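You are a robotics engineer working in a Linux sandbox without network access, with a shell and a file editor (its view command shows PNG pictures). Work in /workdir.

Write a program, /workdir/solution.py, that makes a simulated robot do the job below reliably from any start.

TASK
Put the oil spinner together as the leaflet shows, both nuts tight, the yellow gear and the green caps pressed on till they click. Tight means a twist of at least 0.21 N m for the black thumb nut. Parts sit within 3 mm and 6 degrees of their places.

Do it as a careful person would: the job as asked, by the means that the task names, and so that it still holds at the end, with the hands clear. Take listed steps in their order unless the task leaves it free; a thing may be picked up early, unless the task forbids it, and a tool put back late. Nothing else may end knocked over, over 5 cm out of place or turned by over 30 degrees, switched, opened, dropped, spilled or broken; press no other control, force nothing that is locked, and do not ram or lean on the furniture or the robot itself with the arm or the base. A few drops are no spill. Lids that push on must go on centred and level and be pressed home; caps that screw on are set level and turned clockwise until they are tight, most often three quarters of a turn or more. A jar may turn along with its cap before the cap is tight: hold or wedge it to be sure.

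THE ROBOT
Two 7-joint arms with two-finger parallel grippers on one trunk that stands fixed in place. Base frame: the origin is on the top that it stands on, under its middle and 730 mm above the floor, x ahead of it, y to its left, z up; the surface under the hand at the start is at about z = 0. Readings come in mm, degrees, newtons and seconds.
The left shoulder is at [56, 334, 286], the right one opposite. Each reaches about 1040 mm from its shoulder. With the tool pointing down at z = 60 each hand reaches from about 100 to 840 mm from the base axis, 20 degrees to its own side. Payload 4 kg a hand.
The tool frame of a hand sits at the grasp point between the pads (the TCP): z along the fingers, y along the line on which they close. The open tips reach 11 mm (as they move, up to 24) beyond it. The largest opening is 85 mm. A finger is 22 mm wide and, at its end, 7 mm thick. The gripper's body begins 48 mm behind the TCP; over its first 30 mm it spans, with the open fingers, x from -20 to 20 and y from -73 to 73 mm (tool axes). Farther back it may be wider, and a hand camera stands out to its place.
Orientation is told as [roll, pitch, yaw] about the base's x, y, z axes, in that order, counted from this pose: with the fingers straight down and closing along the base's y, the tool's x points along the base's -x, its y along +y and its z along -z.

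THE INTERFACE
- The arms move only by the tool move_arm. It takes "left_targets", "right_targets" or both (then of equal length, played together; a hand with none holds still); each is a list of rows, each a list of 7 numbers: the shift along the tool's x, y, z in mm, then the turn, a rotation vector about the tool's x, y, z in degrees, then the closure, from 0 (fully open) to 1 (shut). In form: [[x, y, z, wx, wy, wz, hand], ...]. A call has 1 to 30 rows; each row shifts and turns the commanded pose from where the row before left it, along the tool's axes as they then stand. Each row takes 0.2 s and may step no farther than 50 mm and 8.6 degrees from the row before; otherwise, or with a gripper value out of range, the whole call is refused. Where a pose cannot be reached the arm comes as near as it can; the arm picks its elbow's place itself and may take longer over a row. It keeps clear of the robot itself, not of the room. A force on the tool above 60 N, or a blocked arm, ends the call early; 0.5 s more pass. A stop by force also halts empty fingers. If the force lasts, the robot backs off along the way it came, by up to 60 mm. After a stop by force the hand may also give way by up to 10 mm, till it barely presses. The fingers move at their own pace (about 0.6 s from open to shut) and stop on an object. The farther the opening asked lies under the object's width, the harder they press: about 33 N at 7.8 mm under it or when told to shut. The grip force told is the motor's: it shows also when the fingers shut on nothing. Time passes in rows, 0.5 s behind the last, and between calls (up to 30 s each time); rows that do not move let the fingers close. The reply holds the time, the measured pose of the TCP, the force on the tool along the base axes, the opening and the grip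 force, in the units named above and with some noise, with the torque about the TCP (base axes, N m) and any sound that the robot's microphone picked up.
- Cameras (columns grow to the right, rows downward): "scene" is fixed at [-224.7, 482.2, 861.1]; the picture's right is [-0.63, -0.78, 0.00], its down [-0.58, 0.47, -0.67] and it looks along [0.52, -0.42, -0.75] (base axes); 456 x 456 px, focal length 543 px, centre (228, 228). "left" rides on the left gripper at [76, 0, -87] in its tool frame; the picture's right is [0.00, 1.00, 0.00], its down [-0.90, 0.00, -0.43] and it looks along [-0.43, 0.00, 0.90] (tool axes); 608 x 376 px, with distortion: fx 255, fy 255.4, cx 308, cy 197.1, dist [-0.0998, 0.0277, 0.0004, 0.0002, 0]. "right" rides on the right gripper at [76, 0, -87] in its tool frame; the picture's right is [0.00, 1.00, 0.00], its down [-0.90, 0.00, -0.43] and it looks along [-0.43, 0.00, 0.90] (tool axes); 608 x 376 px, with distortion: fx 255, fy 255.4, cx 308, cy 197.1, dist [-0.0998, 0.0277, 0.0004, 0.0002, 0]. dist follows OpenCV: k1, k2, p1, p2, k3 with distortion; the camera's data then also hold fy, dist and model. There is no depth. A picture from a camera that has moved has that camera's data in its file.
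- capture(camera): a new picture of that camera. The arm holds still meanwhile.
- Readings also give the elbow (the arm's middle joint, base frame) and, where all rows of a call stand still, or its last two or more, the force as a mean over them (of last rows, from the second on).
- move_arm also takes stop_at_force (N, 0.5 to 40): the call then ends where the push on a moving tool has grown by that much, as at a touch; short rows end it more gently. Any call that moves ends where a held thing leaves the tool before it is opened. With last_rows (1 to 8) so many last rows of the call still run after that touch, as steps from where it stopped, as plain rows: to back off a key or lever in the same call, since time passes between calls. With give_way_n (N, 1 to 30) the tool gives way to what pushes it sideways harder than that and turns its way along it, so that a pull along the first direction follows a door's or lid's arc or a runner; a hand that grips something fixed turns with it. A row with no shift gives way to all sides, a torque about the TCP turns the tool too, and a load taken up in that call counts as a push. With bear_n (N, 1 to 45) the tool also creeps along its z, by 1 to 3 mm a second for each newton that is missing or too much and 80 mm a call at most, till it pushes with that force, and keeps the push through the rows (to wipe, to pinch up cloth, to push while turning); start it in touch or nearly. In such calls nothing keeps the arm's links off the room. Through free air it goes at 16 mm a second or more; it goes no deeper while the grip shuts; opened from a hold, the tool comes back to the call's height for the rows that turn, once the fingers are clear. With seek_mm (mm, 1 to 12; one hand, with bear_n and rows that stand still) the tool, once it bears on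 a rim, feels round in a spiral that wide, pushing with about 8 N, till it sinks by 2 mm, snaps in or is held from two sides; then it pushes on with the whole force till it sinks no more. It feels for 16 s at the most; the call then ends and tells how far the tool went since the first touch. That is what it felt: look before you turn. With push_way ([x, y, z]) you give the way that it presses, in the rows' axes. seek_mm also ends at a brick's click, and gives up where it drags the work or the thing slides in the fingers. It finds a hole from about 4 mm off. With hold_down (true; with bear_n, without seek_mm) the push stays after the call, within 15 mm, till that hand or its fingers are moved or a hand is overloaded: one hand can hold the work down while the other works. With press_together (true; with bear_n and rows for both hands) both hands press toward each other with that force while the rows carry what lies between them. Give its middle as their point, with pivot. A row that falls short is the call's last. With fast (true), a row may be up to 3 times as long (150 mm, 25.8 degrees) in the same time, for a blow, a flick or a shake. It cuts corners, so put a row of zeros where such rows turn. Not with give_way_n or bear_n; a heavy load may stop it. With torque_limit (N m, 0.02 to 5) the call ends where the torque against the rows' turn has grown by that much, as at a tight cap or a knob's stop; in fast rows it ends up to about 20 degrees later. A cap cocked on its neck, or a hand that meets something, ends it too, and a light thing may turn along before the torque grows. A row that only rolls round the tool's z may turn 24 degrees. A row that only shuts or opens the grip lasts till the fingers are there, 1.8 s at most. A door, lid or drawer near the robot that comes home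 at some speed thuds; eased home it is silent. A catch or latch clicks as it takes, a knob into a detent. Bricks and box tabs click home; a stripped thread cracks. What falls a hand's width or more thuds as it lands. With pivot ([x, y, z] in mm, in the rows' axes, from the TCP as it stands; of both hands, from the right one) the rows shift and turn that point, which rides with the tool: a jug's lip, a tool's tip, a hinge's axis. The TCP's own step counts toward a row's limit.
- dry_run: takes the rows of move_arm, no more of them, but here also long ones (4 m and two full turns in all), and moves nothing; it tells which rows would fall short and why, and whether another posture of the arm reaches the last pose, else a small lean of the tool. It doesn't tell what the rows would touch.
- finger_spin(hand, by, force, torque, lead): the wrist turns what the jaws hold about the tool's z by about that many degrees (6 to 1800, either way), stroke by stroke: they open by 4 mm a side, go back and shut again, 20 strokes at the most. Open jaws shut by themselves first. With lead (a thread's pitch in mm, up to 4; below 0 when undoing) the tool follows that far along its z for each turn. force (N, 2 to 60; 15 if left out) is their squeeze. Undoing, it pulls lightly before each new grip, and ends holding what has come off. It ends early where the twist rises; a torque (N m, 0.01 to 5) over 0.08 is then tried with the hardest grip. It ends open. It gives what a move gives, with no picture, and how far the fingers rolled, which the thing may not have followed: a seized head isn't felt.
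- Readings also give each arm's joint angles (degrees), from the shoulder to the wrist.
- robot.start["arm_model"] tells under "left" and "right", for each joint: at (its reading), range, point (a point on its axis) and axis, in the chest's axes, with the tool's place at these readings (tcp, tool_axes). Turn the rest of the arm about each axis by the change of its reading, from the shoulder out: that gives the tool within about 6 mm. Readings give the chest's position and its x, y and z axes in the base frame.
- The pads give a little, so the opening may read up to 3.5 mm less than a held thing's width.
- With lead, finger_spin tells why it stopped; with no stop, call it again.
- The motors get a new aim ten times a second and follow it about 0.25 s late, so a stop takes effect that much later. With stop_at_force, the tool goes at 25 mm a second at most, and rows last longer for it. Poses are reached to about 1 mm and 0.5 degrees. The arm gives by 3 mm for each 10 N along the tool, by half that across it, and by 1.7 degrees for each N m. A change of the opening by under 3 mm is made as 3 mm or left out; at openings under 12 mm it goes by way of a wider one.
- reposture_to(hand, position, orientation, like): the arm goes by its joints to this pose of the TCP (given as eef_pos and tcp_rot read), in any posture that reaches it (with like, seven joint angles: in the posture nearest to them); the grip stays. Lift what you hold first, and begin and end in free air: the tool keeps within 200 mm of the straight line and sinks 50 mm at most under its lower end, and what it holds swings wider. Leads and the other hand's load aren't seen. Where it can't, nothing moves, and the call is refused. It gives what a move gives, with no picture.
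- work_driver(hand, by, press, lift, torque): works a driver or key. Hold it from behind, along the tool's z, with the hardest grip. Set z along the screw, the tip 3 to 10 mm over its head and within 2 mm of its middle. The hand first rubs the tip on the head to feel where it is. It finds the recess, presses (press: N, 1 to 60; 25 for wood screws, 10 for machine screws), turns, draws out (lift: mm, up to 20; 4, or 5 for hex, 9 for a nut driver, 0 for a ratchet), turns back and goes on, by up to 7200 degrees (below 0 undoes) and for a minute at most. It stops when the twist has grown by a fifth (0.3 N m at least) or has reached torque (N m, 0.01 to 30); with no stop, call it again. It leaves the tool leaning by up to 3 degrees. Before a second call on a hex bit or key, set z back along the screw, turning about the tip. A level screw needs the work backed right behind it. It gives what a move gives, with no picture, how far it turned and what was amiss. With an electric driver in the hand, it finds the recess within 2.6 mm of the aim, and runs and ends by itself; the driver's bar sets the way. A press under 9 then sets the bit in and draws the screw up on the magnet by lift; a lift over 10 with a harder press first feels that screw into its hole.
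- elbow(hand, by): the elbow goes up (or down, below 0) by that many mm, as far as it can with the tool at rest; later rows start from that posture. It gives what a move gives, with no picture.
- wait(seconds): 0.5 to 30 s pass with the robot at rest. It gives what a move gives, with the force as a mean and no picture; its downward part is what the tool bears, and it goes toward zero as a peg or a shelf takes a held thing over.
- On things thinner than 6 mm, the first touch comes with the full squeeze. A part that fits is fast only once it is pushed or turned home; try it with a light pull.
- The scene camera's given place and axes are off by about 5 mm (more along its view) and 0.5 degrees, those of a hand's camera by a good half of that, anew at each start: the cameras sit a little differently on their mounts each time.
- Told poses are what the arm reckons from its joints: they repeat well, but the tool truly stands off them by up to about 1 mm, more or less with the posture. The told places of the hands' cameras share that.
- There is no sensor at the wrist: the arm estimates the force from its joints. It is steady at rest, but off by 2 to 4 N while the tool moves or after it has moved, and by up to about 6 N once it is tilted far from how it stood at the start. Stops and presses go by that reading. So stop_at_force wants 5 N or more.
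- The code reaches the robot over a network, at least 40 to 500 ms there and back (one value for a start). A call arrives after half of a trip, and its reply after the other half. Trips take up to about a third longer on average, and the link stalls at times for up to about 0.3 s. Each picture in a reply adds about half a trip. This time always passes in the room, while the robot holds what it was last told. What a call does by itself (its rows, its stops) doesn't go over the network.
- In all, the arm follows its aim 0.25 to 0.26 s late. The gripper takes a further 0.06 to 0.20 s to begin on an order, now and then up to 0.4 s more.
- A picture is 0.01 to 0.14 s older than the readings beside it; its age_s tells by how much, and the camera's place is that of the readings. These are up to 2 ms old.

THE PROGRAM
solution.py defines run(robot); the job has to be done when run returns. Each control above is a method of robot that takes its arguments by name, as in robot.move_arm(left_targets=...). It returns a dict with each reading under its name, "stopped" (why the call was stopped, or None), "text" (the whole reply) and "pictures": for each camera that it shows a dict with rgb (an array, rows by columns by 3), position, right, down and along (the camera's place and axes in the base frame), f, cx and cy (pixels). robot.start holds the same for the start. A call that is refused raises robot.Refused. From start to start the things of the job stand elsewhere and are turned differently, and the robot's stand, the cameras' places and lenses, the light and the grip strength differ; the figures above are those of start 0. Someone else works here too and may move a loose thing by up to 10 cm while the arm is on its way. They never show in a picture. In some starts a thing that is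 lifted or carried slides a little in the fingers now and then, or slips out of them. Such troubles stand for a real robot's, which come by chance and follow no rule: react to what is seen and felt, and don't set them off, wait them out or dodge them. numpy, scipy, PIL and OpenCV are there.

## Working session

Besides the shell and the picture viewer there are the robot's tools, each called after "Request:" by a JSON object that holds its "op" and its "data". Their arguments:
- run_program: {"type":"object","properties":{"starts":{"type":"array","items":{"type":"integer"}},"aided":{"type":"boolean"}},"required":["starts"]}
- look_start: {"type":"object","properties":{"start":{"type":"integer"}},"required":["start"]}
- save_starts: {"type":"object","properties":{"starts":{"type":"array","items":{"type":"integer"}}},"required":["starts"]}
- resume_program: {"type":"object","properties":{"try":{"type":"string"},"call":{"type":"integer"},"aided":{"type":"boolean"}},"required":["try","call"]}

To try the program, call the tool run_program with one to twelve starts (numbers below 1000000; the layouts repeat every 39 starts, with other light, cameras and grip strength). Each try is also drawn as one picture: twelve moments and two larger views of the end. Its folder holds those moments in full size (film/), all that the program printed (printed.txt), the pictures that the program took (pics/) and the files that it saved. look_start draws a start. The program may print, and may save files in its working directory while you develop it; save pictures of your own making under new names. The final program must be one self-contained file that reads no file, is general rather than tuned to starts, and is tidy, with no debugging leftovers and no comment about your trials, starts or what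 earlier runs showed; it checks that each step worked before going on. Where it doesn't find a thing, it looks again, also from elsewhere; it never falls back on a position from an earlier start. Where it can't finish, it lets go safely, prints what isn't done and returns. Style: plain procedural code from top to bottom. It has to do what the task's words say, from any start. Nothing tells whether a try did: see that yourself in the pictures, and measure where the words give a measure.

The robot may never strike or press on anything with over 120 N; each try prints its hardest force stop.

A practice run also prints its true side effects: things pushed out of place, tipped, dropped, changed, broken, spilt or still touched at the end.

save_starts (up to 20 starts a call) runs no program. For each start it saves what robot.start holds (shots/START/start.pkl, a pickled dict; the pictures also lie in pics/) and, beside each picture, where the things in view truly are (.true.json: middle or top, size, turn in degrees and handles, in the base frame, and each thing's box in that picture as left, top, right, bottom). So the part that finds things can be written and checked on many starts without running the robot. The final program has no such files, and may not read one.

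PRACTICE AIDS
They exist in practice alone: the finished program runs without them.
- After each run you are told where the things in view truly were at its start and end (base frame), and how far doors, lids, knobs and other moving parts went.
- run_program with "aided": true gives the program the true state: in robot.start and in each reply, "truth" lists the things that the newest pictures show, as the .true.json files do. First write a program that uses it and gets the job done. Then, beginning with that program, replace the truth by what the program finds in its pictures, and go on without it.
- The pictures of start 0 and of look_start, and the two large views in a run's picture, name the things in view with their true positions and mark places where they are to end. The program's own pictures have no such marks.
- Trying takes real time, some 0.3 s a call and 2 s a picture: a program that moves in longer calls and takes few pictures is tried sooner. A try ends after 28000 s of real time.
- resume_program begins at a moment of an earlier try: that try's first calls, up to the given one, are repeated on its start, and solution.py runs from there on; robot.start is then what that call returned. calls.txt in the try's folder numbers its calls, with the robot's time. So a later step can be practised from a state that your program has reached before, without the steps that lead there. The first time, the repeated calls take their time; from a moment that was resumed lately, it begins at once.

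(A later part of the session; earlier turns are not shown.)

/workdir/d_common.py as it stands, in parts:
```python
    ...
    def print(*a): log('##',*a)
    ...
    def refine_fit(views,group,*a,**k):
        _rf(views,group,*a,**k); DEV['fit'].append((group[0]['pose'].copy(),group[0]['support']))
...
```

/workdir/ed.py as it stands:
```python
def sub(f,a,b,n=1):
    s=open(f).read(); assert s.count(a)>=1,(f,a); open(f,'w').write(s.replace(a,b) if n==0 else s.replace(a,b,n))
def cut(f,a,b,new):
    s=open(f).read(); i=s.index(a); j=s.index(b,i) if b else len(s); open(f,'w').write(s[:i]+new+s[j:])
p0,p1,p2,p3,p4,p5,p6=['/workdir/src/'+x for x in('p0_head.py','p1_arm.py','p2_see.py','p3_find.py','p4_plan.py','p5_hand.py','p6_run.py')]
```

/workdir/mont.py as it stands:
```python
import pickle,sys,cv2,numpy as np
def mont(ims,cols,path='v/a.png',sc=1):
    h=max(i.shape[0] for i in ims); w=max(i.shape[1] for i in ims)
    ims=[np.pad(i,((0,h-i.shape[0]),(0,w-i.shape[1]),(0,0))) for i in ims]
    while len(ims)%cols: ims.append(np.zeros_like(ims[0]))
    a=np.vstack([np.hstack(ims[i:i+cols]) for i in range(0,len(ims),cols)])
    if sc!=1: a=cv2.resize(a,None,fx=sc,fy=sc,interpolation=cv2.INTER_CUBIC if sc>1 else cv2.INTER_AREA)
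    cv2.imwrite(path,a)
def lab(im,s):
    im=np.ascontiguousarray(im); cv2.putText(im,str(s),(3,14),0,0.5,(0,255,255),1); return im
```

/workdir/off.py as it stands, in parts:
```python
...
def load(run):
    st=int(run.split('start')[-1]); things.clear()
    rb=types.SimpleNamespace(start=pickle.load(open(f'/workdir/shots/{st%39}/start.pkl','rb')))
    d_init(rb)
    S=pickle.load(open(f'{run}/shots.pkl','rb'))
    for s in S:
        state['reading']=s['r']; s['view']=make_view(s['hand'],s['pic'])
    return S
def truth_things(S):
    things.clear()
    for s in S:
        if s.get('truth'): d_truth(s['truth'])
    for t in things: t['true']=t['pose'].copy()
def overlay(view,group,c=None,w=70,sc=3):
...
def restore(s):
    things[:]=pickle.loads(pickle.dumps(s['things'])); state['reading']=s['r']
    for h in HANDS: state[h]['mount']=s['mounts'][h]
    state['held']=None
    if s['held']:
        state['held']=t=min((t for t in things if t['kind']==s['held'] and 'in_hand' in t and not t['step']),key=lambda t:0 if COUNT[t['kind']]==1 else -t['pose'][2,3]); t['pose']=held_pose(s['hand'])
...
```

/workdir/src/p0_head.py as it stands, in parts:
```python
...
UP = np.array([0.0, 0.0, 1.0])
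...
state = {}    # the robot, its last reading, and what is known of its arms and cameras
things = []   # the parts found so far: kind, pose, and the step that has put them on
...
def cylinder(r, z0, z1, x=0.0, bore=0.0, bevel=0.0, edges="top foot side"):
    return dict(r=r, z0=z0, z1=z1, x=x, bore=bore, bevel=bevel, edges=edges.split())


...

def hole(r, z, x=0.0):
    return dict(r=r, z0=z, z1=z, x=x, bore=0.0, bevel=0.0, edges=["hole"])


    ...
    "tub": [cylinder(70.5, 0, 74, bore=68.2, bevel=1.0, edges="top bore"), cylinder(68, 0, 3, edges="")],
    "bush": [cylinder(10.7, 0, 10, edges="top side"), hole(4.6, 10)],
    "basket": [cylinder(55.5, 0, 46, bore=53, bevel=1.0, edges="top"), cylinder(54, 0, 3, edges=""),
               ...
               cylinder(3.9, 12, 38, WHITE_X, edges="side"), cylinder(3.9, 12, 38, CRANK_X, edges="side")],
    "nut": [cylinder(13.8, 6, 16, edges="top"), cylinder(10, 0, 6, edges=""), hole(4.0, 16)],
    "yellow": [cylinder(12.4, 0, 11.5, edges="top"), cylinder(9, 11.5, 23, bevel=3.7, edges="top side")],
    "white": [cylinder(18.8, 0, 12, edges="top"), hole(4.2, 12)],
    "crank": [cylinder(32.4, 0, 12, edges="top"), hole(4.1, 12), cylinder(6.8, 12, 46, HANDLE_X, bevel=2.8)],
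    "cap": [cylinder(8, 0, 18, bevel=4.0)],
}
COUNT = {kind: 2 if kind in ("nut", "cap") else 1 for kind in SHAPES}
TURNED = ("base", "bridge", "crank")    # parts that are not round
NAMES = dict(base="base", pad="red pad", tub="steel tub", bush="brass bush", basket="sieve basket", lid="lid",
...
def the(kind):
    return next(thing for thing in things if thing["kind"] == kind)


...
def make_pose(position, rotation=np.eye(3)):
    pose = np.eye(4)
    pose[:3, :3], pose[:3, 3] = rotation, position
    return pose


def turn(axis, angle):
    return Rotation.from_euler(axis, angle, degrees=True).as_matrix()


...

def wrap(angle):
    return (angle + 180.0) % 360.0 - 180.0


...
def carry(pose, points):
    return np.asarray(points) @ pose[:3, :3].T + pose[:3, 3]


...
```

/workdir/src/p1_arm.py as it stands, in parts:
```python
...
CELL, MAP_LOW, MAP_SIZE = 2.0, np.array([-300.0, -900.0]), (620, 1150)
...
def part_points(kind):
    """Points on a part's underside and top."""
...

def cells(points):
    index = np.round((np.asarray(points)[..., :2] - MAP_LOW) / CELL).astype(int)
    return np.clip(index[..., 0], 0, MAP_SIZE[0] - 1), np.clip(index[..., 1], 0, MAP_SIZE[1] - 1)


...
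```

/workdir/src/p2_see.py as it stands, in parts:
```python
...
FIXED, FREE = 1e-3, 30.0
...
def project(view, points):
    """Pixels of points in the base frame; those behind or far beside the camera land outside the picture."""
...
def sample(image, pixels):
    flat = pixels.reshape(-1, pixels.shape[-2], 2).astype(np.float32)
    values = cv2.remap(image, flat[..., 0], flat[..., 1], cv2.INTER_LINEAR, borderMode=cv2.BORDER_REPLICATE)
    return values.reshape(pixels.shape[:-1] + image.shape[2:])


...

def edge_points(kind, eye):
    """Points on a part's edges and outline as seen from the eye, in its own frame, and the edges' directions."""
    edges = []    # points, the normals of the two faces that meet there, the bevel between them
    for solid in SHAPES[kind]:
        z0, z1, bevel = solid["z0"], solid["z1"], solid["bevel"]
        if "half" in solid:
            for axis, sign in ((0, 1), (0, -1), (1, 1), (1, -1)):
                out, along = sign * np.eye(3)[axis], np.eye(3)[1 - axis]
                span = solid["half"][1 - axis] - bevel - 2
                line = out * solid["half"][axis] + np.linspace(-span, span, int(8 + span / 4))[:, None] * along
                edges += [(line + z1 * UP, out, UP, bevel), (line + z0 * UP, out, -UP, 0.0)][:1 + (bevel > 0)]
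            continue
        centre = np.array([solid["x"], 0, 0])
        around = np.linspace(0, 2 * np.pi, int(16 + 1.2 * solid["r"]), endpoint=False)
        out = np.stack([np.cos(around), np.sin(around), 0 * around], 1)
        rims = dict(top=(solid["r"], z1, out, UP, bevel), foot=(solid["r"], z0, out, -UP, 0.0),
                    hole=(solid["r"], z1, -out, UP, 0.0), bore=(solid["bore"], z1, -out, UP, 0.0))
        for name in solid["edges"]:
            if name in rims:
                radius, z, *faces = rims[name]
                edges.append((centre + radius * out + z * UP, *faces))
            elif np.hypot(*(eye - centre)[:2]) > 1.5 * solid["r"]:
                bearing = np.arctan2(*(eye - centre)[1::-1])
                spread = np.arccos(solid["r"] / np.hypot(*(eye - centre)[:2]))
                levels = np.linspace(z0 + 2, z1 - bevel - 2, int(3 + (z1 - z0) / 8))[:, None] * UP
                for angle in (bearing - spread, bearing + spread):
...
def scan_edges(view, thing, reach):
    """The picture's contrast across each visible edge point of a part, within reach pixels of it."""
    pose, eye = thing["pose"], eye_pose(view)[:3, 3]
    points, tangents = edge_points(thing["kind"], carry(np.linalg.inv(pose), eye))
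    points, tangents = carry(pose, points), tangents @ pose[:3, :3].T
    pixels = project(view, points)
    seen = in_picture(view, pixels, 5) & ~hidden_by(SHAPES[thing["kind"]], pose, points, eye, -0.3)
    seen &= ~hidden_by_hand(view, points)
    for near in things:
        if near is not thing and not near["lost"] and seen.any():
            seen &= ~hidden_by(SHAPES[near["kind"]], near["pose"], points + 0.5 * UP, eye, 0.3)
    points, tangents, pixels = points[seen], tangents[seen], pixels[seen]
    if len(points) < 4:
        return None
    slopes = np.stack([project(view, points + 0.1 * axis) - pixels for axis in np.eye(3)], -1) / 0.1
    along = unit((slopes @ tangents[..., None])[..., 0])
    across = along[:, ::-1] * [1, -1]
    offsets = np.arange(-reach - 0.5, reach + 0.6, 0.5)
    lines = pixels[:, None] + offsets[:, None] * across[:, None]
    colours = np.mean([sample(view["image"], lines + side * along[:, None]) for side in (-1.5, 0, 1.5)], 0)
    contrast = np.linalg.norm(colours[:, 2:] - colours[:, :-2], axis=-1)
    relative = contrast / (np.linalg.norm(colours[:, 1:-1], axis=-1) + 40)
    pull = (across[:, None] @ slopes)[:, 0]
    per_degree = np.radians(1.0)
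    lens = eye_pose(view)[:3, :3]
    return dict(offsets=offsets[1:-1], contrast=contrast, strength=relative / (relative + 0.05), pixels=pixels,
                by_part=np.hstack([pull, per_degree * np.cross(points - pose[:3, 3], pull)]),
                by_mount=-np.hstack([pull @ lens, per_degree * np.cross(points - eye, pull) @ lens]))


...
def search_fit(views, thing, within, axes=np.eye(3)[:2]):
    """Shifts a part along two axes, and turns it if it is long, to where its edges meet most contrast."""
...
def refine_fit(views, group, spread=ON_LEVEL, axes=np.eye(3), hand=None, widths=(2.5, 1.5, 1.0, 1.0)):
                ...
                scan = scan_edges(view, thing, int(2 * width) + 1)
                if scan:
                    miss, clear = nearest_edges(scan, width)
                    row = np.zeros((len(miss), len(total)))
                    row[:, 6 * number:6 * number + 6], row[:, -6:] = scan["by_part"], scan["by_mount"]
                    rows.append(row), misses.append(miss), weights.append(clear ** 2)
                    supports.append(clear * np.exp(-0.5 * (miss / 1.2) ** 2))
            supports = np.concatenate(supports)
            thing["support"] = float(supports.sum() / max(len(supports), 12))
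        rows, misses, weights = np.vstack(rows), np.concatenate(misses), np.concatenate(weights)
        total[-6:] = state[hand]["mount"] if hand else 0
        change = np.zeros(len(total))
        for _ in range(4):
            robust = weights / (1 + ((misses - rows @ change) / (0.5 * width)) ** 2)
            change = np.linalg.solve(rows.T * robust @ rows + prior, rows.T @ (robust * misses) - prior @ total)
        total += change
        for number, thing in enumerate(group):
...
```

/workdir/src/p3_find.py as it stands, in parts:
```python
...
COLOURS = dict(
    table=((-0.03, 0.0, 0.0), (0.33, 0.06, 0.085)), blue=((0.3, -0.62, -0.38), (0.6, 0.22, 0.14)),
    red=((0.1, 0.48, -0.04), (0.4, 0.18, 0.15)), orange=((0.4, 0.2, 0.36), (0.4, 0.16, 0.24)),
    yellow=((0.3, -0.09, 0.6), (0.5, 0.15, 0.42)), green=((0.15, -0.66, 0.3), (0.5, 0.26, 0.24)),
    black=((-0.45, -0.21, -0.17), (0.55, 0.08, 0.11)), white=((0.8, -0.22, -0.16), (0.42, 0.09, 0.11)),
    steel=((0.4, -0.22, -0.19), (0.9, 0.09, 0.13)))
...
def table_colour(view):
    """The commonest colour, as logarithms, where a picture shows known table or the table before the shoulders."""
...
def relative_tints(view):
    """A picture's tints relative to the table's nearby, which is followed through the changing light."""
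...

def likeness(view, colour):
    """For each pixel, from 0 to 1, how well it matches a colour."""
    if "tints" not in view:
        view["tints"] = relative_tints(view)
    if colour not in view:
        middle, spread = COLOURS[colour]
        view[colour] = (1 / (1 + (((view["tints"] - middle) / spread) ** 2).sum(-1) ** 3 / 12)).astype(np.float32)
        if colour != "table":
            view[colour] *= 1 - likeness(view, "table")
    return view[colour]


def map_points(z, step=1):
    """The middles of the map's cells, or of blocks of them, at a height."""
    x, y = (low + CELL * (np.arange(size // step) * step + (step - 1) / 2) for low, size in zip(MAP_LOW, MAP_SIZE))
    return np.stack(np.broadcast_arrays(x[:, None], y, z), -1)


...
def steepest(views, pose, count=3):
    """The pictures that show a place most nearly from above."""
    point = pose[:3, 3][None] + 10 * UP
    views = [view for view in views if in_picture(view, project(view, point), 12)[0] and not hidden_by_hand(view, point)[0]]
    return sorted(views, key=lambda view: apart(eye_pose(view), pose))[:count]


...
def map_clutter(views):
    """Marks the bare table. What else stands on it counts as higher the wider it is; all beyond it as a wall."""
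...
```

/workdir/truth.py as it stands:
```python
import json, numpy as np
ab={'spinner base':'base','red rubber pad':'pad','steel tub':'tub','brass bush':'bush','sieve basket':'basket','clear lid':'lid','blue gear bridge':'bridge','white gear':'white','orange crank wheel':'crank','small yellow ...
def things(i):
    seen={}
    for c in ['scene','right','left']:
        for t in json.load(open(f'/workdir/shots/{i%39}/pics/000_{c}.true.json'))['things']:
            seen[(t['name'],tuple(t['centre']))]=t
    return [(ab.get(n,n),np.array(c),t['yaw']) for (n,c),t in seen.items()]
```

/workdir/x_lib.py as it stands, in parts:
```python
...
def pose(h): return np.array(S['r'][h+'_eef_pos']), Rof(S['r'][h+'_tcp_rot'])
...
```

Request:
{"op": "run_program", "data": {"starts": [39,40,47,41], "aided": true}}

```text
start 39: the program ran to its end; ended at 287 s after 146 calls; force stops 0; side effects: none; picture: runs/024_start39/film.png
truly, at the start (base frame, mm): spinner base middle [312.0, 24.0, 77.0], turned -88.0 degrees; red rubber pad middle [222.0, -201.0, 5.0], turned 47.0 degrees; steel tub middle [297.0, 314.0, 37.0], turned 72.0 degrees; brass bush middle [201.0, -94.0, 5.0], turned -28.0 degrees; sieve basket middle [486.0, 345.0, 50.0], turned 106.0 degrees; clear lid middle [431.0, -299.0, 13.0], turned 8.0 degrees; blue gear bridge middle [409.0, 18.0, 19.0], turned -90.0 degrees; white gear middle [140.0, 57.0, 6.0], turned -161.0 degrees; orange crank wheel middle [200.0, -327.0, 23.0], turned 20.0 degrees; small yellow gear middle [492.0, 64.0, 12.0], turned -114.0 degrees; black thumb nut middle [153.0, 178.0, 8.0], turned -109.0 degrees; black thumb nut middle [452.0, 196.0, 8.0], turned -67.0 degrees; green axle cap middle [218.0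, 117.0, 9.0], turned -2.0 degrees; green axle cap middle [498.0, -91.0, 9.0], turned 94.0 degrees; leaflet middle [634.0, 10.0, 133.0], turned -90.0 degrees; short brown divider middle [432.0, -480.0, 27.0], turned -90.0 degrees
truly, at the end (base frame, mm): spinner base middle [312.0, 24.0, 77.0], turned -88.0 degrees; red rubber pad middle [222.0, -201.0, 5.0], turned 47.0 degrees; steel tub middle [297.0, 314.0, 37.0], turned 72.0 degrees; brass bush middle [201.0, -94.0, 5.0], turned -28.0 degrees; sieve basket middle [486.0, 345.0, 50.0], turned 106.0 degrees; clear lid middle [431.0, -299.0, 13.0], turned 8.0 degrees; blue gear bridge middle [409.0, 18.0, 19.0], turned -90.0 degrees; white gear middle [140.0, 57.0, 6.0], turned -161.0 degrees; orange crank wheel middle [200.0, -327.0, 23.0], turned 20.0 degrees; black thumb nut middle [153.0, 178.0, 8.0], turned -109.0 degrees; green axle cap middle [218.0, 117.0, 9.0], turned -2.0 degrees; black fried cracker middle [234.0, -480.0, 38.0], turned -90.0 degrees; yellow fried cracker middle [290.0, -480.0, 38.0], turned -90.0 degrees; pink fried cracker middle [346.0, -480.0, 38.0], turned -90.0 degrees; cooling stand middle [290.0, -480.0, 17.0], turned -90.0 degrees; short brown divider middle [432.0, -480.0, 27.0], turned -90.0 degrees

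start 40: the program ran to its end; ended at 646 s after 458 calls; force stops 0; side effects: none; picture: runs/024_start40/film.png
truly, at the start (base frame, mm): spinner base middle [286.0, 187.0, 77.0], turned -86.0 degrees; red rubber pad middle [324.0, -53.0, 5.0], turned -48.0 degrees; steel tub middle [203.0, 516.0, 37.0], turned -113.0 degrees; brass bush middle [355.0, -146.0, 5.0], turned 141.0 degrees; sieve basket middle [554.0, 513.0, 50.0], turned 103.0 degrees; clear lid middle [509.0, -97.0, 13.0], turned 172.0 degrees; blue gear bridge middle [405.0, 322.0, 19.0], turned -86.0 degrees; white gear middle [167.0, 63.0, 6.0], turned 115.0 degrees; orange crank wheel middle [218.0, -27.0, 23.0], turned -76.0 degrees; small yellow gear middle [460.0, 20.0, 12.0], turned -84.0 degrees; black thumb nut middle [467.0, 382.0, 8.0], turned 82.0 degrees; black thumb nut middle [487.0, 200.0, 8.0], turned -128.0 degrees; green axle cap middle [487.0, 305.0, 9.0], turned 143.0 degrees; green axle cap middle [427.0, 129.0, 9.0], turned 117.0 degrees; leaflet middle [634.0, 210.0, 133.0], turned -90.0 degrees; pink fried cracker middle [346.0, -280.0, 38.0], turned -90.0 degrees
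truly, at the end (base frame, mm): spinner base middle [286.0, 187.0, 77.0], turned -86.0 degrees; red rubber pad middle [324.0, -53.0, 5.0], turned -48.0 degrees; steel tub middle [203.0, 516.0, 37.0], turned -113.0 degrees; brass bush middle [411.0, -112.0, 5.0], turned 99.0 degrees; sieve basket middle [554.0, 513.0, 50.0], turned 103.0 degrees; clear lid middle [509.0, -97.0, 13.0], turned 172.0 degrees; blue gear bridge middle [405.0, 322.0, 19.0], turned -86.0 degrees; white gear middle [165.0, 64.0, 6.0], turned 126.0 degrees; orange crank wheel middle [157.0, 9.0, 23.0], turned -59.0 degrees; small yellow gear middle [452.0, 32.0, 11.0], turned -148.0 degrees; black thumb nut middle [468.0, 381.0, 8.0], turned 91.0 degrees; black thumb nut middle [482.0, 99.0, 8.0], turned 19.0 degrees; green axle cap middle [518.0, 432.0, 8.0], turned 64.0 degrees; green axle cap middle [387.0, 147.0, 9.0], turned -75.0 degrees; leaflet middle [634.0, 210.0, 133.0], turned -90.0 degrees; cooling stand middle [290.0, -280.0, 17.0], turned -90.0 degrees

start 47: the program ran to its end; ended at 775 s after 485 calls; force stops 0; side effects: none; picture: runs/024_start47/film.png
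truly, at the start (base frame, mm): spinner base middle [263.0, 102.0, 77.0], turned 65.0 degrees; red rubber pad middle [68.0, -136.0, 5.0], turned 23.0 degrees; steel tub middle [279.0, 419.0, 37.0], turned -171.0 degrees; brass bush middle [483.0, -31.0, 5.0], turned 150.0 degrees; sieve basket middle [476.0, 429.0, 50.0], turned -133.0 degrees; clear lid middle [529.0, -206.0, 13.0], turned 2.0 degrees; blue gear bridge middle [405.0, 111.0, 19.0], turned -90.0 degrees; white gear middle [457.0, 125.0, 6.0], turned -21.0 degrees; orange crank wheel middle [340.0, -188.0, 23.0], turned 50.0 degrees; small yellow gear middle [256.0, -223.0, 12.0], turned 125.0 degrees; black thumb nut middle [342.0, 292.0, 8.0], turned 96.0 degrees; black thumb nut middle [456.0, 287.0, 8.0], turned 64.0 degrees; green axle cap middle [479.0, 177.0, 9.0], turned 143.0 degrees; green axle cap middle [455.0, -91.0, 9.0], turned -112.0 degrees; leaflet middle [634.0, 110.0, 133.0], turned -90.0 degrees; short brown divider middle [432.0, -380.0, 27.0], turned -90.0 degrees
truly, at the end (base frame, mm): spinner base middle [263.0, 102.0, 77.0], turned 65.0 degrees; red rubber pad middle [68.0, -136.0, 5.0], turned 23.0 degrees; steel tub middle [279.0, 419.0, 37.0], turned -171.0 degrees; brass bush middle [455.0, -95.0, 10.0], turned 154.0 degrees; sieve basket middle [476.0, 429.0, 50.0], turned -133.0 degrees; clear lid middle [529.0, -206.0, 13.0], turned 2.0 degrees; blue gear bridge middle [405.0, 111.0, 19.0], turned -90.0 degrees; white gear middle [462.0, 149.0, 6.0], turned -87.0 degrees; orange crank wheel middle [333.0, -56.0, 30.0], turned -174.0 degrees; small yellow gear middle [202.0, -106.0, 12.0], turned -175.0 degrees; black thumb nut middle [368.0, 311.0, 8.0],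 turned 150.0 degrees; black thumb nut middle [503.0, 234.0, 8.0], turned 138.0 degrees; green axle cap middle [507.0, 194.0, 8.0], turned 107.0 degrees; leaflet middle [634.0, 110.0, 133.0], turned -90.0 degrees

start 41: the program ran to its end; ended at 575 s after 408 calls; force stops 0; side effects: none; picture: runs/024_start41/film.png
truly, at the start (base frame, mm): spinner base middle [301.0, 66.0, 77.0], turned -89.0 degrees; red rubber pad middle [109.0, -168.0, 5.0], turned 165.0 degrees; steel tub middle [205.0, 358.0, 37.0], turned -14.0 degrees; brass bush middle [186.0, -111.0, 5.0], turned 51.0 degrees; sieve basket middle [381.0, 413.0, 50.0], turned 13.0 degrees; clear lid middle [480.0, -211.0, 13.0], turned 0.0 degrees; blue gear bridge middle [405.0, 92.0, 19.0], turned -88.0 degrees; white gear middle [193.0, -256.0, 6.0], turned 176.0 degrees; orange crank wheel middle [152.0, -15.0, 23.0], turned 39.0 degrees; small yellow gear middle [337.0, -186.0, 12.0], turned -133.0 degrees; black thumb nut middle [414.0, 306.0, 8.0], turned 107.0 degrees; black thumb nut middle [412.0, -88.0, 8.0], turned 41.0 degrees; green axle cap middle [197.0, 182.0, 9.0], turned 39.0 degrees; green axle cap middle [175.0, 65.0, 9.0], turned -2.0 degrees; leaflet middle [634.0, 110.0, 133.0], turned -90.0 degrees; short brown divider middle [432.0, -380.0, 27.0], turned -90.0 degrees
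truly, at the end (base frame, mm): spinner base middle [301.0, 66.0, 77.0], turned -89.0 degrees; red rubber pad middle [109.0, -168.0, 5.0], turned 165.0 degrees; steel tub middle [205.0, 358.0, 37.0], turned -14.0 degrees; brass bush middle [186.0, -108.0, 5.0], turned 56.0 degrees; sieve basket middle [381.0, 413.0, 50.0], turned 13.0 degrees; clear lid middle [480.0, -211.0, 13.0], turned 0.0 degrees; blue gear bridge middle [405.0, 92.0, 19.0], turned -88.0 degrees; white gear middle [192.0, -256.0, 6.0], turned 163.0 degrees; orange crank wheel middle [139.0, -21.0, 23.0], turned 25.0 degrees; small yellow gear middle [368.0, -212.0, 12.0], turned -140.0 degrees; black thumb nut middle [510.0, 192.0, 8.0], turned -154.0 degrees; black thumb nut middle [525.0, -9.0, 14.0], turned -119.0 degrees; green axle cap middle [92.0, 241.0, 9.0], turned 81.0 degrees; green axle cap middle [84.0, 33.0, 8.0], turned 97.0 degrees; black fried cracker middle [234.0, -380.0, 38.0], turned -90.0 degrees
```

```bash
cd /workdir && for s in 39 40 47 41; do echo == $s; grep -E '^(##|CRASH)' runs/024_start$s/log.txt | sed -e "s/'name': '[a-z ]*', //" | cut -c1-230; done; tail -12 runs/024_start39/log.txt | cut -c1-200; cat > t6.py <<'P'
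exec(open('off.py').read())
ims=[]
for run in sorted(glob.glob('runs/024*')):
  S=load(run)
  for s in S:
    if s['tag']=='close' and s['of'][1]==75 and s['of'][2]['tilt']>5:
        restore(s); t=s['of'][2]
        ims.append(lab(overlay(s['view'],[],c=project(s['view'],np.array(t['centre'],float)),w=32 if 'crank' not in t['name'] else 96,sc=3 if 'crank' not in t['name'] else 1),'%s %d'%(run[-2:],t['tilt'])))
mont(ims,9,sc=0.9)
P
python3 t6.py
```

```text
== 39
CRASH Traceback (most recent call last):
== 40
## DROPPED crank {'centre': [157.0, 9.0, 23.0], 'size': [62.0, 62.0, 46.0], 'yaw': -59.0, 'tilt': 0, 'foot_top_z': [0.0, 46.0]} 24
## DROPPED white {'centre': [165.0, 64.0, 6.0], 'size': [34.0, 34.0, 12.0], 'yaw': 126.0, 'tilt': 0, 'foot_top_z': [0.0, 12.0]} 33
## DROPPED bush {'centre': [411.0, -112.0, 5.0], 'size': [22.0, 22.0, 10.0], 'yaw': 99.0, 'tilt': 180, 'foot_top_z': [0.0, 10.0]} 42
## DROPPED yellow {'centre': [452.0, 32.0, 11.0], 'size': [22.0, 22.0, 23.0], 'yaw': -148.0, 'tilt': 90, 'foot_top_z': [-4.0, 27.0]} 51
## DROPPED nut {'centre': [482.0, 99.0, 8.0], 'size': [30.0, 30.0, 16.0], 'yaw': 19.0, 'tilt': 180, 'foot_top_z': [0.0, 16.0]} 60
## DROPPED nut {'centre': [468.0, 381.0, 8.0], 'size': [30.0, 30.0, 16.0], 'yaw': 91.0, 'tilt': 0, 'foot_top_z': [0.0, 16.0]} 68
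## DROPPED cap {'centre': [518.0, 432.0, 8.0], 'size': [16.0, 16.0, 18.0], 'yaw': 64.0, 'tilt': 90, 'foot_top_z': [-2.0, 18.0]} 70
## DROPPED cap {'centre': [387.0, 147.0, 9.0], 'size': [16.0, 16.0, 18.0], 'yaw': -75.0, 'tilt': 0, 'foot_top_z': [0.0, 18.0]} 73
== 47
## DROPPED crank {'centre': [333.0, -56.0, 30.0], 'size': [62.0, 62.0, 46.0], 'yaw': -174.0, 'tilt': 90, 'foot_top_z': [-8.0, 68.0]} 21
## DROPPED white {'centre': [462.0, 149.0, 6.0], 'size': [34.0, 34.0, 12.0], 'yaw': -87.0, 'tilt': 180, 'foot_top_z': [0.0, 12.0]} 30
## DROPPED bush {'centre': [454.0, -95.0, 10.0], 'size': [22.0, 22.0, 10.0], 'yaw': 154.0, 'tilt': 90, 'foot_top_z': [-4.0, 25.0]} 39
## DROPPED yellow {'centre': [202.0, -106.0, 12.0], 'size': [22.0, 22.0, 23.0], 'yaw': -175.0, 'tilt': 0, 'foot_top_z': [0.0, 23.0]} 48
## DROPPED nut {'centre': [503.0, 234.0, 8.0], 'size': [30.0, 30.0, 16.0], 'yaw': 138.0, 'tilt': 0, 'foot_top_z': [0.0, 16.0]} 56
## DROPPED nut {'centre': [368.0, 311.0, 8.0], 'size': [30.0, 30.0, 16.0], 'yaw': 150.0, 'tilt': 180, 'foot_top_z': [0.0, 16.0]} 69
## DROPPED cap {'centre': [507.0, 194.0, 8.0], 'size': [16.0, 16.0, 18.0], 'yaw': 107.0, 'tilt': 90, 'foot_top_z': [-2.0, 18.0]} 78
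## the green cap is not where it was
== 41
## DROPPED crank {'centre': [139.0, -21.0, 23.0], 'size': [62.0, 62.0, 46.0], 'yaw': 25.0, 'tilt': 0, 'foot_top_z': [0.0, 46.0]} 21
## the right hand did not arrive (stopped in row 2 (right hand): the held thing left the tool; the commanded pose is now the measured one)
## DROPPED bush {'centre': [186.0, -108.0, 5.0], 'size': [22.0, 22.0, 10.0], 'yaw': 56.0, 'tilt': 0, 'foot_top_z': [0.0, 10.0]} 32
## DROPPED yellow {'centre': [368.0, -212.0, 12.0], 'size': [22.0, 22.0, 23.0], 'yaw': -140.0, 'tilt': 0, 'foot_top_z': [0.0, 23.0]} 41
## DROPPED nut {'centre': [510.0, 192.0, 8.0], 'size': [30.0, 30.0, 16.0], 'yaw': -154.0, 'tilt': 180, 'foot_top_z': [0.0, 16.0]} 49
## DROPPED nut {'centre': [525.0, -9.0, 14.0], 'size': [30.0, 30.0, 16.0], 'yaw': -119.0, 'tilt': 90, 'foot_top_z': [-6.0, 33.0]} 58
## DROPPED cap {'centre': [92.0, 241.0, 9.0], 'size': [16.0, 16.0, 18.0], 'yaw': 81.0, 'tilt': 180, 'foot_top_z': [0.0, 18.0]} 67
## DROPPED cap {'centre': [84.0, 33.0, 8.0], 'size': [16.0, 16.0, 18.0], 'yaw': 97.0, 'tilt': 88, 'foot_top_z': [-3.0, 19.0]} 70
LOCATE crank 0.10 [198.0, -327.0, -0.0] 20 [([200.0, -327.0], 0.0, 20.0, 0)]
CRASH Traceback (most recent call last):
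  File "solution.py", line 1724, in run
    find_parts()
    ~~~~~~~~~~^^
  File "solution.py", line 1592, in find_parts
    find_again(thing, None)
    ~~~~~~~~~~^^^^^^^^^^^^^
  File "solution.py", line 1579, in find_again
    raise Trouble(f"the {NAMES[thing['kind']]} cannot be found")
<run_path>.Trouble: the crank wheel cannot be found
```

View /workdir/v/a.png

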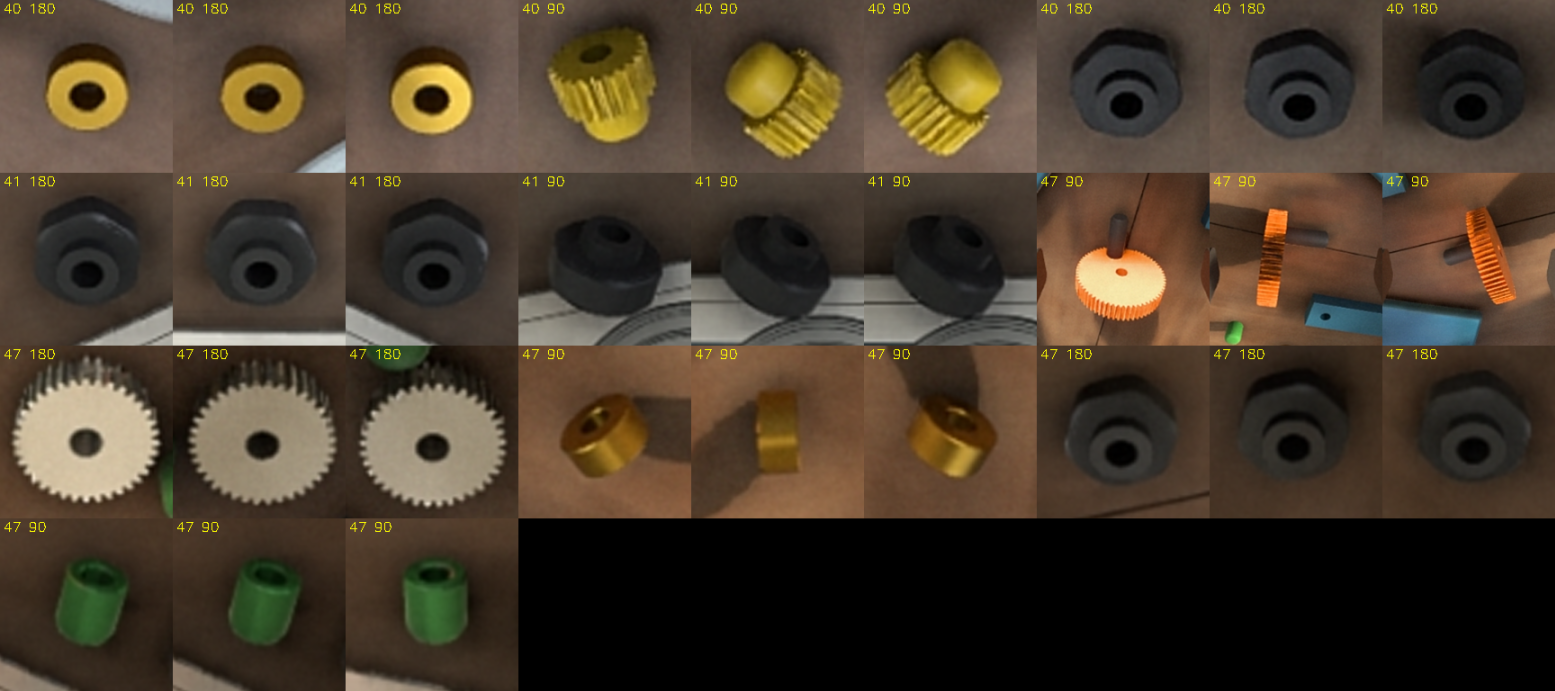

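```bash
cd /workdir && grep LOCATE runs/024_start39/log.txt | cut -c1-100; cat > t6.py <<'P'
exec(open('off.py').read())
ims=[]
for run in sorted(glob.glob('runs/02[1234]*')):
  S=load(run); V=[s['view'] for s in S if s['tag']=='views_from' and not s['things']]
  state['table']=np.zeros(MAP_SIZE,bool); things.clear()
  for n in (2,4,len(V)): map_clutter(V[:n])
  truth_things(S[:len(V)]); t=the('crank'); out=[]
  for v in steepest(V,t['pose'],2):
    likeness(v,'orange'); pts=carry(t['pose'],[turn('z',a)@[18,0,12] for a in range(60,301,30)]); px=project(v,pts)[None]
    out.append('%s %s %.2f'%(np.median(sample(v['rgb'],px)[0],0).round(),np.median(sample(v['tints'],px)[0],0).round(2),sample(v['orange'],px).mean()))
    if run[-2:] in('39','t3','47'): ims+=[overlay(v,[],c=project(v,t['pose'][:3,3]),w=60,sc=2)]
  print(run[5:],*out,np.exp(table_colour(v)).round()-8)
mont(ims,8)
P
python3 t6.py
```

```text
LOCATE base 0.62 [309.0, 22.0, -0.0] -89 [([312.0, 24.0], 0.0, -88.0, 0)]
LOCATE bridge 0.68 [408.0, 15.0, 0.0] -91 [([409.0, 18.0], 0.0, -90.0, 0)]
LOCATE lid 0.95 [430.0, -299.0, -0.0] 0 [([431.0, -299.0], 0.0, 8.0, 0)]
LOCATE basket 0.78 [484.0, 343.0, 0.0] 0 [([486.0, 345.0], 0.0, 106.0, 0)]
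LOCATE tub 0.77 [297.0, 312.0, 0.0] 0 [([297.0, 314.0], 0.0, 72.0, 0)]
LOCATE pad 0.77 [223.0, -202.0, -0.0] 0 [([222.0, -201.0], 0.0, 47.0, 0)]
LOCATE crank 0.19 [198.0, -327.0, -0.0] 20 [([200.0, -327.0], 0.0, 20.0, 0)]
LOCATE white 0.53 [139.0, 54.0, -0.0] 0 [([140.0, 57.0], 0.0, -161.0, 0)]
LOCATE bush 0.59 [198.0, -96.0, -0.0] 0 [([201.0, -94.0], 0.0, -28.0, 0)]
LOCATE yellow 0.54 [491.0, 61.0, -0.0] 0 [([492.0, 64.0], 0.0, -114.0, 0)]
LOCATE nut 0.82 [451.0, 194.0, -0.0] 0 [([452.0, 196.0], 0.0, -67.0, 0)]
LOCATE nut 0.61 [154.0, 178.0, -0.0] 0 [([153.0, 178.0], 0.0, -109.0, 0)]
LOCATE cap 0.67 [497.0, -94.0, -0.0] 0 [([498.0, -91.0], 0.0, 94.0, 0)]
LOCATE cap 0.62 [217.0, 115.0, -0.0] 0 [([218.0, 117.0], 0.0, -2.0, 0)]
LOCATE crank 0.09 [198.0, -327.0, -0.0] 20 [([200.0, -327.0], 0.0, 20.0, 0)]
LOCATE crank 0.15 [198.0, -327.0, -0.0] 20 [([200.0, -327.0], 0.0, 20.0, 0)]
LOCATE crank 0.10 [198.0, -327.0, -0.0] 20 [([200.0, -327.0], 0.0, 20.0, 0)]
021_start12 [254. 159.  98.] [0.43 0.26 0.35] 1.00 [255. 173. 115.] [0.41 0.19 0.29] 1.00 [122. 100.  90.]
021_start28 [226. 134.  79.] [0.34 0.32 0.39] 0.95 [224. 143. 104.] [0.37 0.27 0.23] 0.96 [97. 78. 66.]
021_start6 [185. 108.  59.] [0.35 0.28 0.39] 0.99 [200. 118.  63.] [0.37 0.28 0.39] 1.00 [91. 71. 58.]
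021_start9 [222. 157. 102.] [0.38 0.08 0.27] 0.89 [235. 172. 121.] [0.35 0.06 0.21] 0.81 [127.  92.  72.]
022_start0 [255. 196. 124.] [0.33 0.08 0.32] 0.95 [254. 193. 116.] [0.34 0.09 0.36] 0.99 [134. 111.  94.]
022_start1 [247. 139.  67.] [0.35 0.3  0.49] 0.96 [205. 112.  52.] [0.38 0.35 0.47] 0.90 [80. 61. 46.]
022_start3 [210. 111.  42.] [0.29 0.36 0.65] 0.45 [217. 115.  46.] [0.19 0.38 0.67] 0.31 [118.  96.  85.]
023_start3 [206. 108.  42.] [0.31 0.36 0.67] 0.45 [222. 145. 108.] [0.38 0.23 0.16] 0.97 [109.  87.  74.]
023_start5 [255. 165.  89.] [0.32 0.14 0.4 ] 1.00 [246. 157.  82.] [0.32 0.16 0.4 ] 1.00 [121.  92.  73.]
023_start6 [168.  98.  52.] [0.36 0.28 0.39] 1.00 [194. 114.  61.] [0.37 0.29 0.38] 0.99 [89. 70. 57.]
023_start7 [242. 137.  67.] [0.38 0.33 0.52] 0.87 [254. 145.  57.] [0.27 0.3  0.68] 0.47 [114.  90.  75.]
023_start8 [220. 124.  57.] [0.22 0.33 0.51] 0.84 [238. 150.  94.] [0.34 0.26 0.29] 0.98 [117.  93.  78.]
023_start9 [238. 171. 112.] [0.4  0.08 0.27] 0.88 [234. 169. 120.] [0.35 0.06 0.22] 0.81 [127.  92.  72.]
024_start39 [249. 214. 157.] [ 0.39 -0.12  0.07] 0.15 [244. 200. 139.] [ 0.42 -0.1   0.09] 0.17 [107.  81.  64.]
024_start40 [221. 150.  98.] [0.37 0.19 0.33] 0.99 [255. 177. 100.] [0.3  0.06 0.39] 0.95 [141. 103.  86.]
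024_start41 [203. 118.  70.] [0.4  0.35 0.41] 0.91 [218. 123.  48.] [0.28 0.37 0.73] 0.20 [85. 69. 59.]
024_start47 [254. 152.  69.] [0.39 0.17 0.43] 0.96 [254. 146.  67.] [0.44 0.21 0.42] 0.97 [69. 52. 41.]
```

View /workdir/v/a.png

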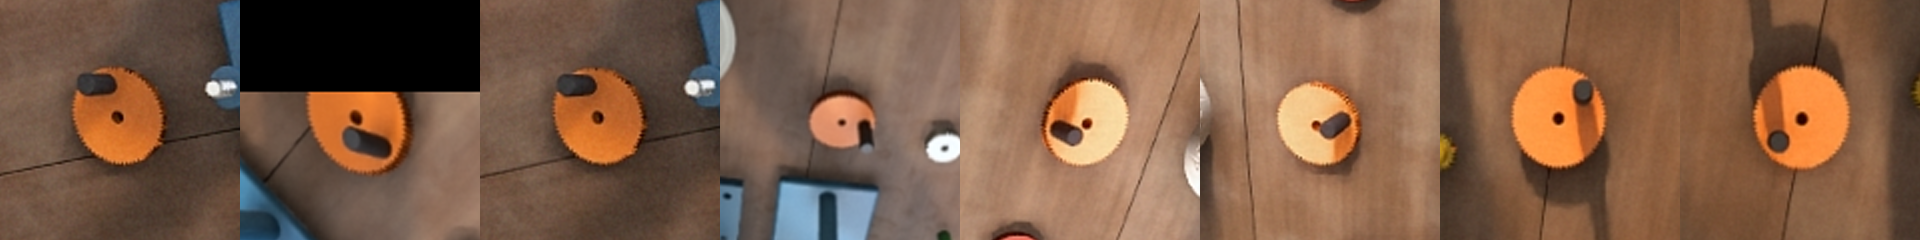

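```bash
cd /workdir && python3 - <<'P'
from ed import *
sub(p3,'orange=((0.4, 0.2, 0.36), (0.4, 0.16, 0.24))','orange=((0.35, 0.24, 0.44), (0.4, 0.17, 0.32))')
cut(p3,'def likeness','def map_points','''def likeness(view, colour):
    """For each pixel, from 0 to 1, how well it matches a colour; in glaring light a colour may fade toward white."""
    if "tints" not in view:
        view["tints"] = relative_tints(view)
    if colour not in view:
        middle, spread = np.array(COLOURS[colour], np.float32)
        glare = np.clip((view["image"].max(-1, keepdims=True) - 215) / 25, 0, 1)
        to_white = (COLOURS["white"][0] - middle) * [0, 1, 1] * (colour != "table")
        miss = np.min([(((view["tints"] - middle - fade * to_white) / spread / (1 - fade * [0, 0.6, 0.6])) ** 2).sum(-1)
                       for fade in (0 * glare, 0.3 * glare, 0.6 * glare)], 0)
        view[colour] = (1 / (1 + miss ** 3 / 12)).astype(np.float32)
        if colour != "table":
            view[colour] *= 1 - likeness(view, "table")
    return view[colour]


''')
# shapes: mouths and all edges
sub(p0,'''def hole(r, z, x=0.0):
    return dict(r=r, z0=z, z1=z, x=x, bore=0.0, bevel=0.0, edges=["hole"])''','''def hole(r, z, x=0.0):
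    return dict(r=r, z0=z, z1=z, x=x, bore=0.0, bevel=0.0, edges=["hole" if z else "mouth"])''')
sub(p0,'cylinder(10, 0, 6, edges=""), hole(4.0, 16)]','cylinder(8, 0, 6, edges=""), hole(4.0, 16), hole(4.0, 0)]')
sub(p0,'bevel=3.7, edges="top side")]','bevel=3.7, edges="top side"), hole(4, 0)]')
sub(p0,'[cylinder(8, 0, 18, bevel=4.0)]','[cylinder(8, 0, 18, bevel=4.0), hole(4.2, 0)]')
sub(p0,'hole(4.6, 10)]','hole(4.6, 10), hole(4.6, 0)]')
sub(p0,'''TURNED = (''','''RESTS = dict(cap=(90, 180), yellow=(90, 110, 180), nut=(45, 90, 180), bush=(90,), white=(90,), crank=(90, 148),
             basket=(90, 136), lid=(180,))    # the leans at which a fallen part can come to rest
TURNED = (''')
sub(p2,'def edge_points(kind, eye):\n    """Points on a part\'s edges and outline as seen from the eye, in its own frame, and the edges\' directions."""',
 'def edge_points(kind, eye, every):\n    """Points on a part\'s clearest edges, or on every one, as seen from the eye in its own frame; their directions."""')
sub(p2,'''hole=(solid["r"], z1, -out, UP, 0.0), bore=(solid["bore"], z1, -out, UP, 0.0))
        for name in solid["edges"]:''','''hole=(solid["r"], z1, -out, UP, 0.0), mouth=(solid["r"], z0, -out, -UP, 0.0),
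                    bore=(solid["bore"], z1, -out, UP, 0.0))
        for name in sorted({*solid["edges"], *(["top", "foot", "side"] if every and z1 > z0 + 3 else [])}):''')
sub(p2,'edge_points(thing["kind"], carry(np.linalg.inv(pose), eye))','edge_points(thing["kind"], carry(np.linalg.inv(pose), eye), "trial" in thing or fallen(pose))')
sub(p2,'''            thing["support"] = float(supports.sum() / max(len(supports), 12))''','''            thing.update(support=supports.sum() / max(len(supports), 12), evidence=(supports - 0.3).sum())''')
sub(p0,'''def wrap(''','''def lean_of(pose):
    return float(np.degrees(np.arccos(np.clip(pose[2, 2], -1, 1))))


def fallen(pose):
    return lean_of(pose) > 8


def wrap(''')
sub(p1,'''def cells(''','''def middle_of(kind, pose):
    return carry(pose, part_points(kind).mean(0))


def rest_pose(kind, place, yaw, lean):
    """A part that rests on a place, leant about its own y axis."""
    axes = turn("z", yaw) @ turn("y", lean)
    points = part_points(kind) @ axes.T
    return make_pose(place - np.append(points[:, :2].mean(0), points[:, 2].min()), axes)


def cells(''')
P
cat > t7.py <<'P'
exec(open('off.py').read())
import time
def how_it_lies(views,kind,place):
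    fits=[]
    for lean in (0,)+RESTS.get(kind,()):
        for yaw in range(0,360,30) if lean%180 or kind in TURNED else [0]:
            trial=dict(kind=kind,pose=rest_pose(kind,place,yaw,lean),trial=True)
            search_fit(views,trial,8)
            refine_fit(views,[trial],np.array([FREE,FREE,1,FIXED,FIXED,FREE]),widths=(3,2,1.5,1,1))
            fits.append((trial['evidence'],trial['support'],lean,trial))
    return sorted(fits,key=lambda f:-f[0])
ims=[]; rng=np.random.default_rng(0)
for run in sorted(glob.glob('runs/024*')):
  S=load(run); G={}
  for s in S:
    if s['tag']=='close': G.setdefault(s['of'][:2],[]).append(s)
  for (i,hh),ss in G.items():
    restore(ss[0]); th=things[i]; th['lost']=True; t=ss[0]['of'][2]; V=[s['view'] for s in ss]; t0=time.time()
    F=how_it_lies(V,th['kind'],np.array([*t['centre'][:2]+rng.normal(0,2.5,2),0]))
    b=F[0]; o=next((f for f in F if f[3]['pose'][:3,2]@b[3]['pose'][:3,2]<0.8),F[-1])
    print(run[-2:],th['kind'],hh,'true',t['tilt'],'| lean',b[2],'ev %.0f sup %.2f'%b[:2],'| next',o[2],'ev %.0f sup %.2f'%o[:2],'err',(middle_of(th['kind'],b[3]['pose'])-t['centre']).round(1),'%.1fs'%(time.time()-t0))
    if hh==75 and t['tilt']>5: ims+=[overlay(v,[b[3]],c=project(v,np.array(t['centre'],float)),w=32 if 'crank' not in t['name'] else 96,sc=3 if 'crank' not in t['name'] else 1) for v in V]
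mont(ims,9,sc=0.9)
P
python3 t7.py
```

```text
40 crank 75 true 0 | lean 0 ev 179 sup 0.77 | next 90 ev -9 sup 0.26 err [  1.1  -1.1 -13.5] 3.0s
40 crank 150 true 0 | lean 0 ev 196 sup 0.78 | next 90 ev 1 sup 0.30 err [  1.   -0.9 -13.7] 4.1s
40 white 75 true 0 | lean 0 ev 112 sup 0.75 | next 90 ev 12 sup 0.36 err [-0.1  1.   1.5] 1.2s
40 white 150 true 0 | lean 0 ev 106 sup 0.72 | next 90 ev 30 sup 0.43 err [0.2 1.1 1.3] 1.2s
40 bush 75 true 180 | lean 0 ev 109 sup 0.82 | next 90 ev 18 sup 0.39 err [0.4 0.5 0.6] 1.1s
40 bush 150 true 180 | lean 0 ev 116 sup 0.85 | next 90 ev 42 sup 0.50 err [0.4 0.4 0.7] 0.9s
40 yellow 75 true 90 | lean 90 ev 89 sup 0.66 | next 90 ev 36 sup 0.44 err [-1.2  3.   1.4] 1.9s
40 yellow 150 true 90 | lean 90 ev 92 sup 0.67 | next 90 ev 54 sup 0.51 err [-1.2  3.1  1.4] 2.8s
40 nut 75 true 180 | lean 180 ev 126 sup 0.66 | next 0 ev 53 sup 0.54 err [0.5 0.4 0.8] 2.8s
40 nut 150 true 180 | lean 180 ev 122 sup 0.64 | next 0 ev 61 sup 0.57 err [0.4 0.3 0.9] 2.4s
40 cap 75 true 0 | lean 180 ev 42 sup 0.51 | next 0 ev 37 sup 0.65 err [0.7 0.7 1.7] 1.2s
40 cap 150 true 0 | lean 180 ev 47 sup 0.53 | next 0 ev 39 sup 0.67 err [0.8 1.  1.9] 1.2s
41 crank 75 true 0 | lean 0 ev 180 sup 0.75 | next 148 ev -14 sup 0.24 err [  1.4   0.4 -14.2] 4.1s
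41 crank 150 true 0 | lean 0 ev 190 sup 0.75 | next 90 ev -10 sup 0.27 err [  1.3   0.4 -14.5] 4.0s
41 bush 75 true 0 | lean 0 ev 103 sup 0.79 | next 90 ev 21 sup 0.40 err [ 0.2 -0.5 -0.2] 1.0s
41 bush 150 true 0 | lean 0 ev 110 sup 0.82 | next 90 ev 39 sup 0.48 err [ 0.1 -0.3 -0.1] 0.9s
41 yellow 75 true 0 | lean 0 ev 80 sup 0.63 | next 90 ev 25 sup 0.40 err [-0.2  0.  -3.7] 2.4s
41 yellow 150 true 0 | lean 0 ev 93 sup 0.66 | next 110 ev 45 sup 0.47 err [-0.4  0.  -3.5] 2.0s
41 nut 75 true 180 | lean 180 ev 115 sup 0.63 | next 0 ev 39 sup 0.47 err [-0.4  0.4 -0.4] 1.9s
41 nut 150 true 180 | lean 180 ev 114 sup 0.62 | next 0 ev 49 sup 0.52 err [-0.6  0.1 -0. ] 2.6s
41 nut 75 true 90 | lean 90 ev 96 sup 0.58 | next 90 ev 60 sup 0.53 err [0.1 0.6 0. ] 2.8s
41 nut 150 true 90 | lean 90 ev 89 sup 0.58 | next 90 ev 56 sup 0.49 err [-0.5  0.1 -0.3] 1.9s
41 cap 150 true 88 | lean 90 ev 66 sup 0.62 | next 90 ev 27 sup 0.53 err [ 3.3 -0.  -0.4] 0.9s
47 crank 75 true 90 | lean 90 ev -2 sup 0.29 | next 148 ev -3 sup 0.29 err [-3.6  3.7 -0.2] 4.0s
47 crank 150 true 90 | lean 90 ev 46 sup 0.42 | next 90 ev 27 sup 0.38 err [ 0.  -6.6 -0.6] 3.0s
47 white 75 true 180 | lean 0 ev 115 sup 0.76 | next 90 ev 11 sup 0.35 err [-0.6 -0.4  0.9] 1.2s
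47 white 150 true 180 | lean 0 ev 109 sup 0.74 | next 90 ev 21 sup 0.39 err [-0.6 -0.3  0.6] 1.2s
47 bush 75 true 90 | lean 90 ev 45 sup 0.65 | next 90 ev 45 sup 0.65 err [-0.4  0.2  0.5] 1.2s
47 bush 150 true 90 | lean 90 ev 43 sup 0.63 | next 90 ev 43 sup 0.63 err [-0.6  0.3  0.3] 1.1s
47 yellow 75 true 0 | lean 0 ev 64 sup 0.56 | next 90 ev 29 sup 0.41 err [-0.3  0.5 -3.4] 2.0s
47 yellow 150 true 0 | lean 0 ev 89 sup 0.64 | next 110 ev 41 sup 0.45 err [-0.5  0.5 -2.6] 2.2s
47 nut 75 true 0 | lean 0 ev 59 sup 0.56 | next 45 ev 39 sup 0.48 err [-0.7  0.   0.8] 2.8s
47 nut 150 true 0 | lean 0 ev 64 sup 0.59 | next 45 ev 40 sup 0.47 err [-0.8 -0.   0.1] 2.1s
47 nut 75 true 180 | lean 180 ev 113 sup 0.62 | next 90 ev 21 sup 0.37 err [-0.8  0.7 -0. ] 2.6s
47 nut 150 true 180 | lean 180 ev 109 sup 0.61 | next 0 ev 47 sup 0.51 err [-1.2  0.5  0.1] 2.4s
47 cap 75 true 90 | lean 90 ev 73 sup 0.66 | next 90 ev 46 sup 0.56 err [-2.8  0.  -0.6] 1.2s
47 cap 150 true 90 | lean 90 ev 42 sup 0.54 | next 90 ev 41 sup 0.57 err [ 1.1  1.  -0.3] 1.4s
```

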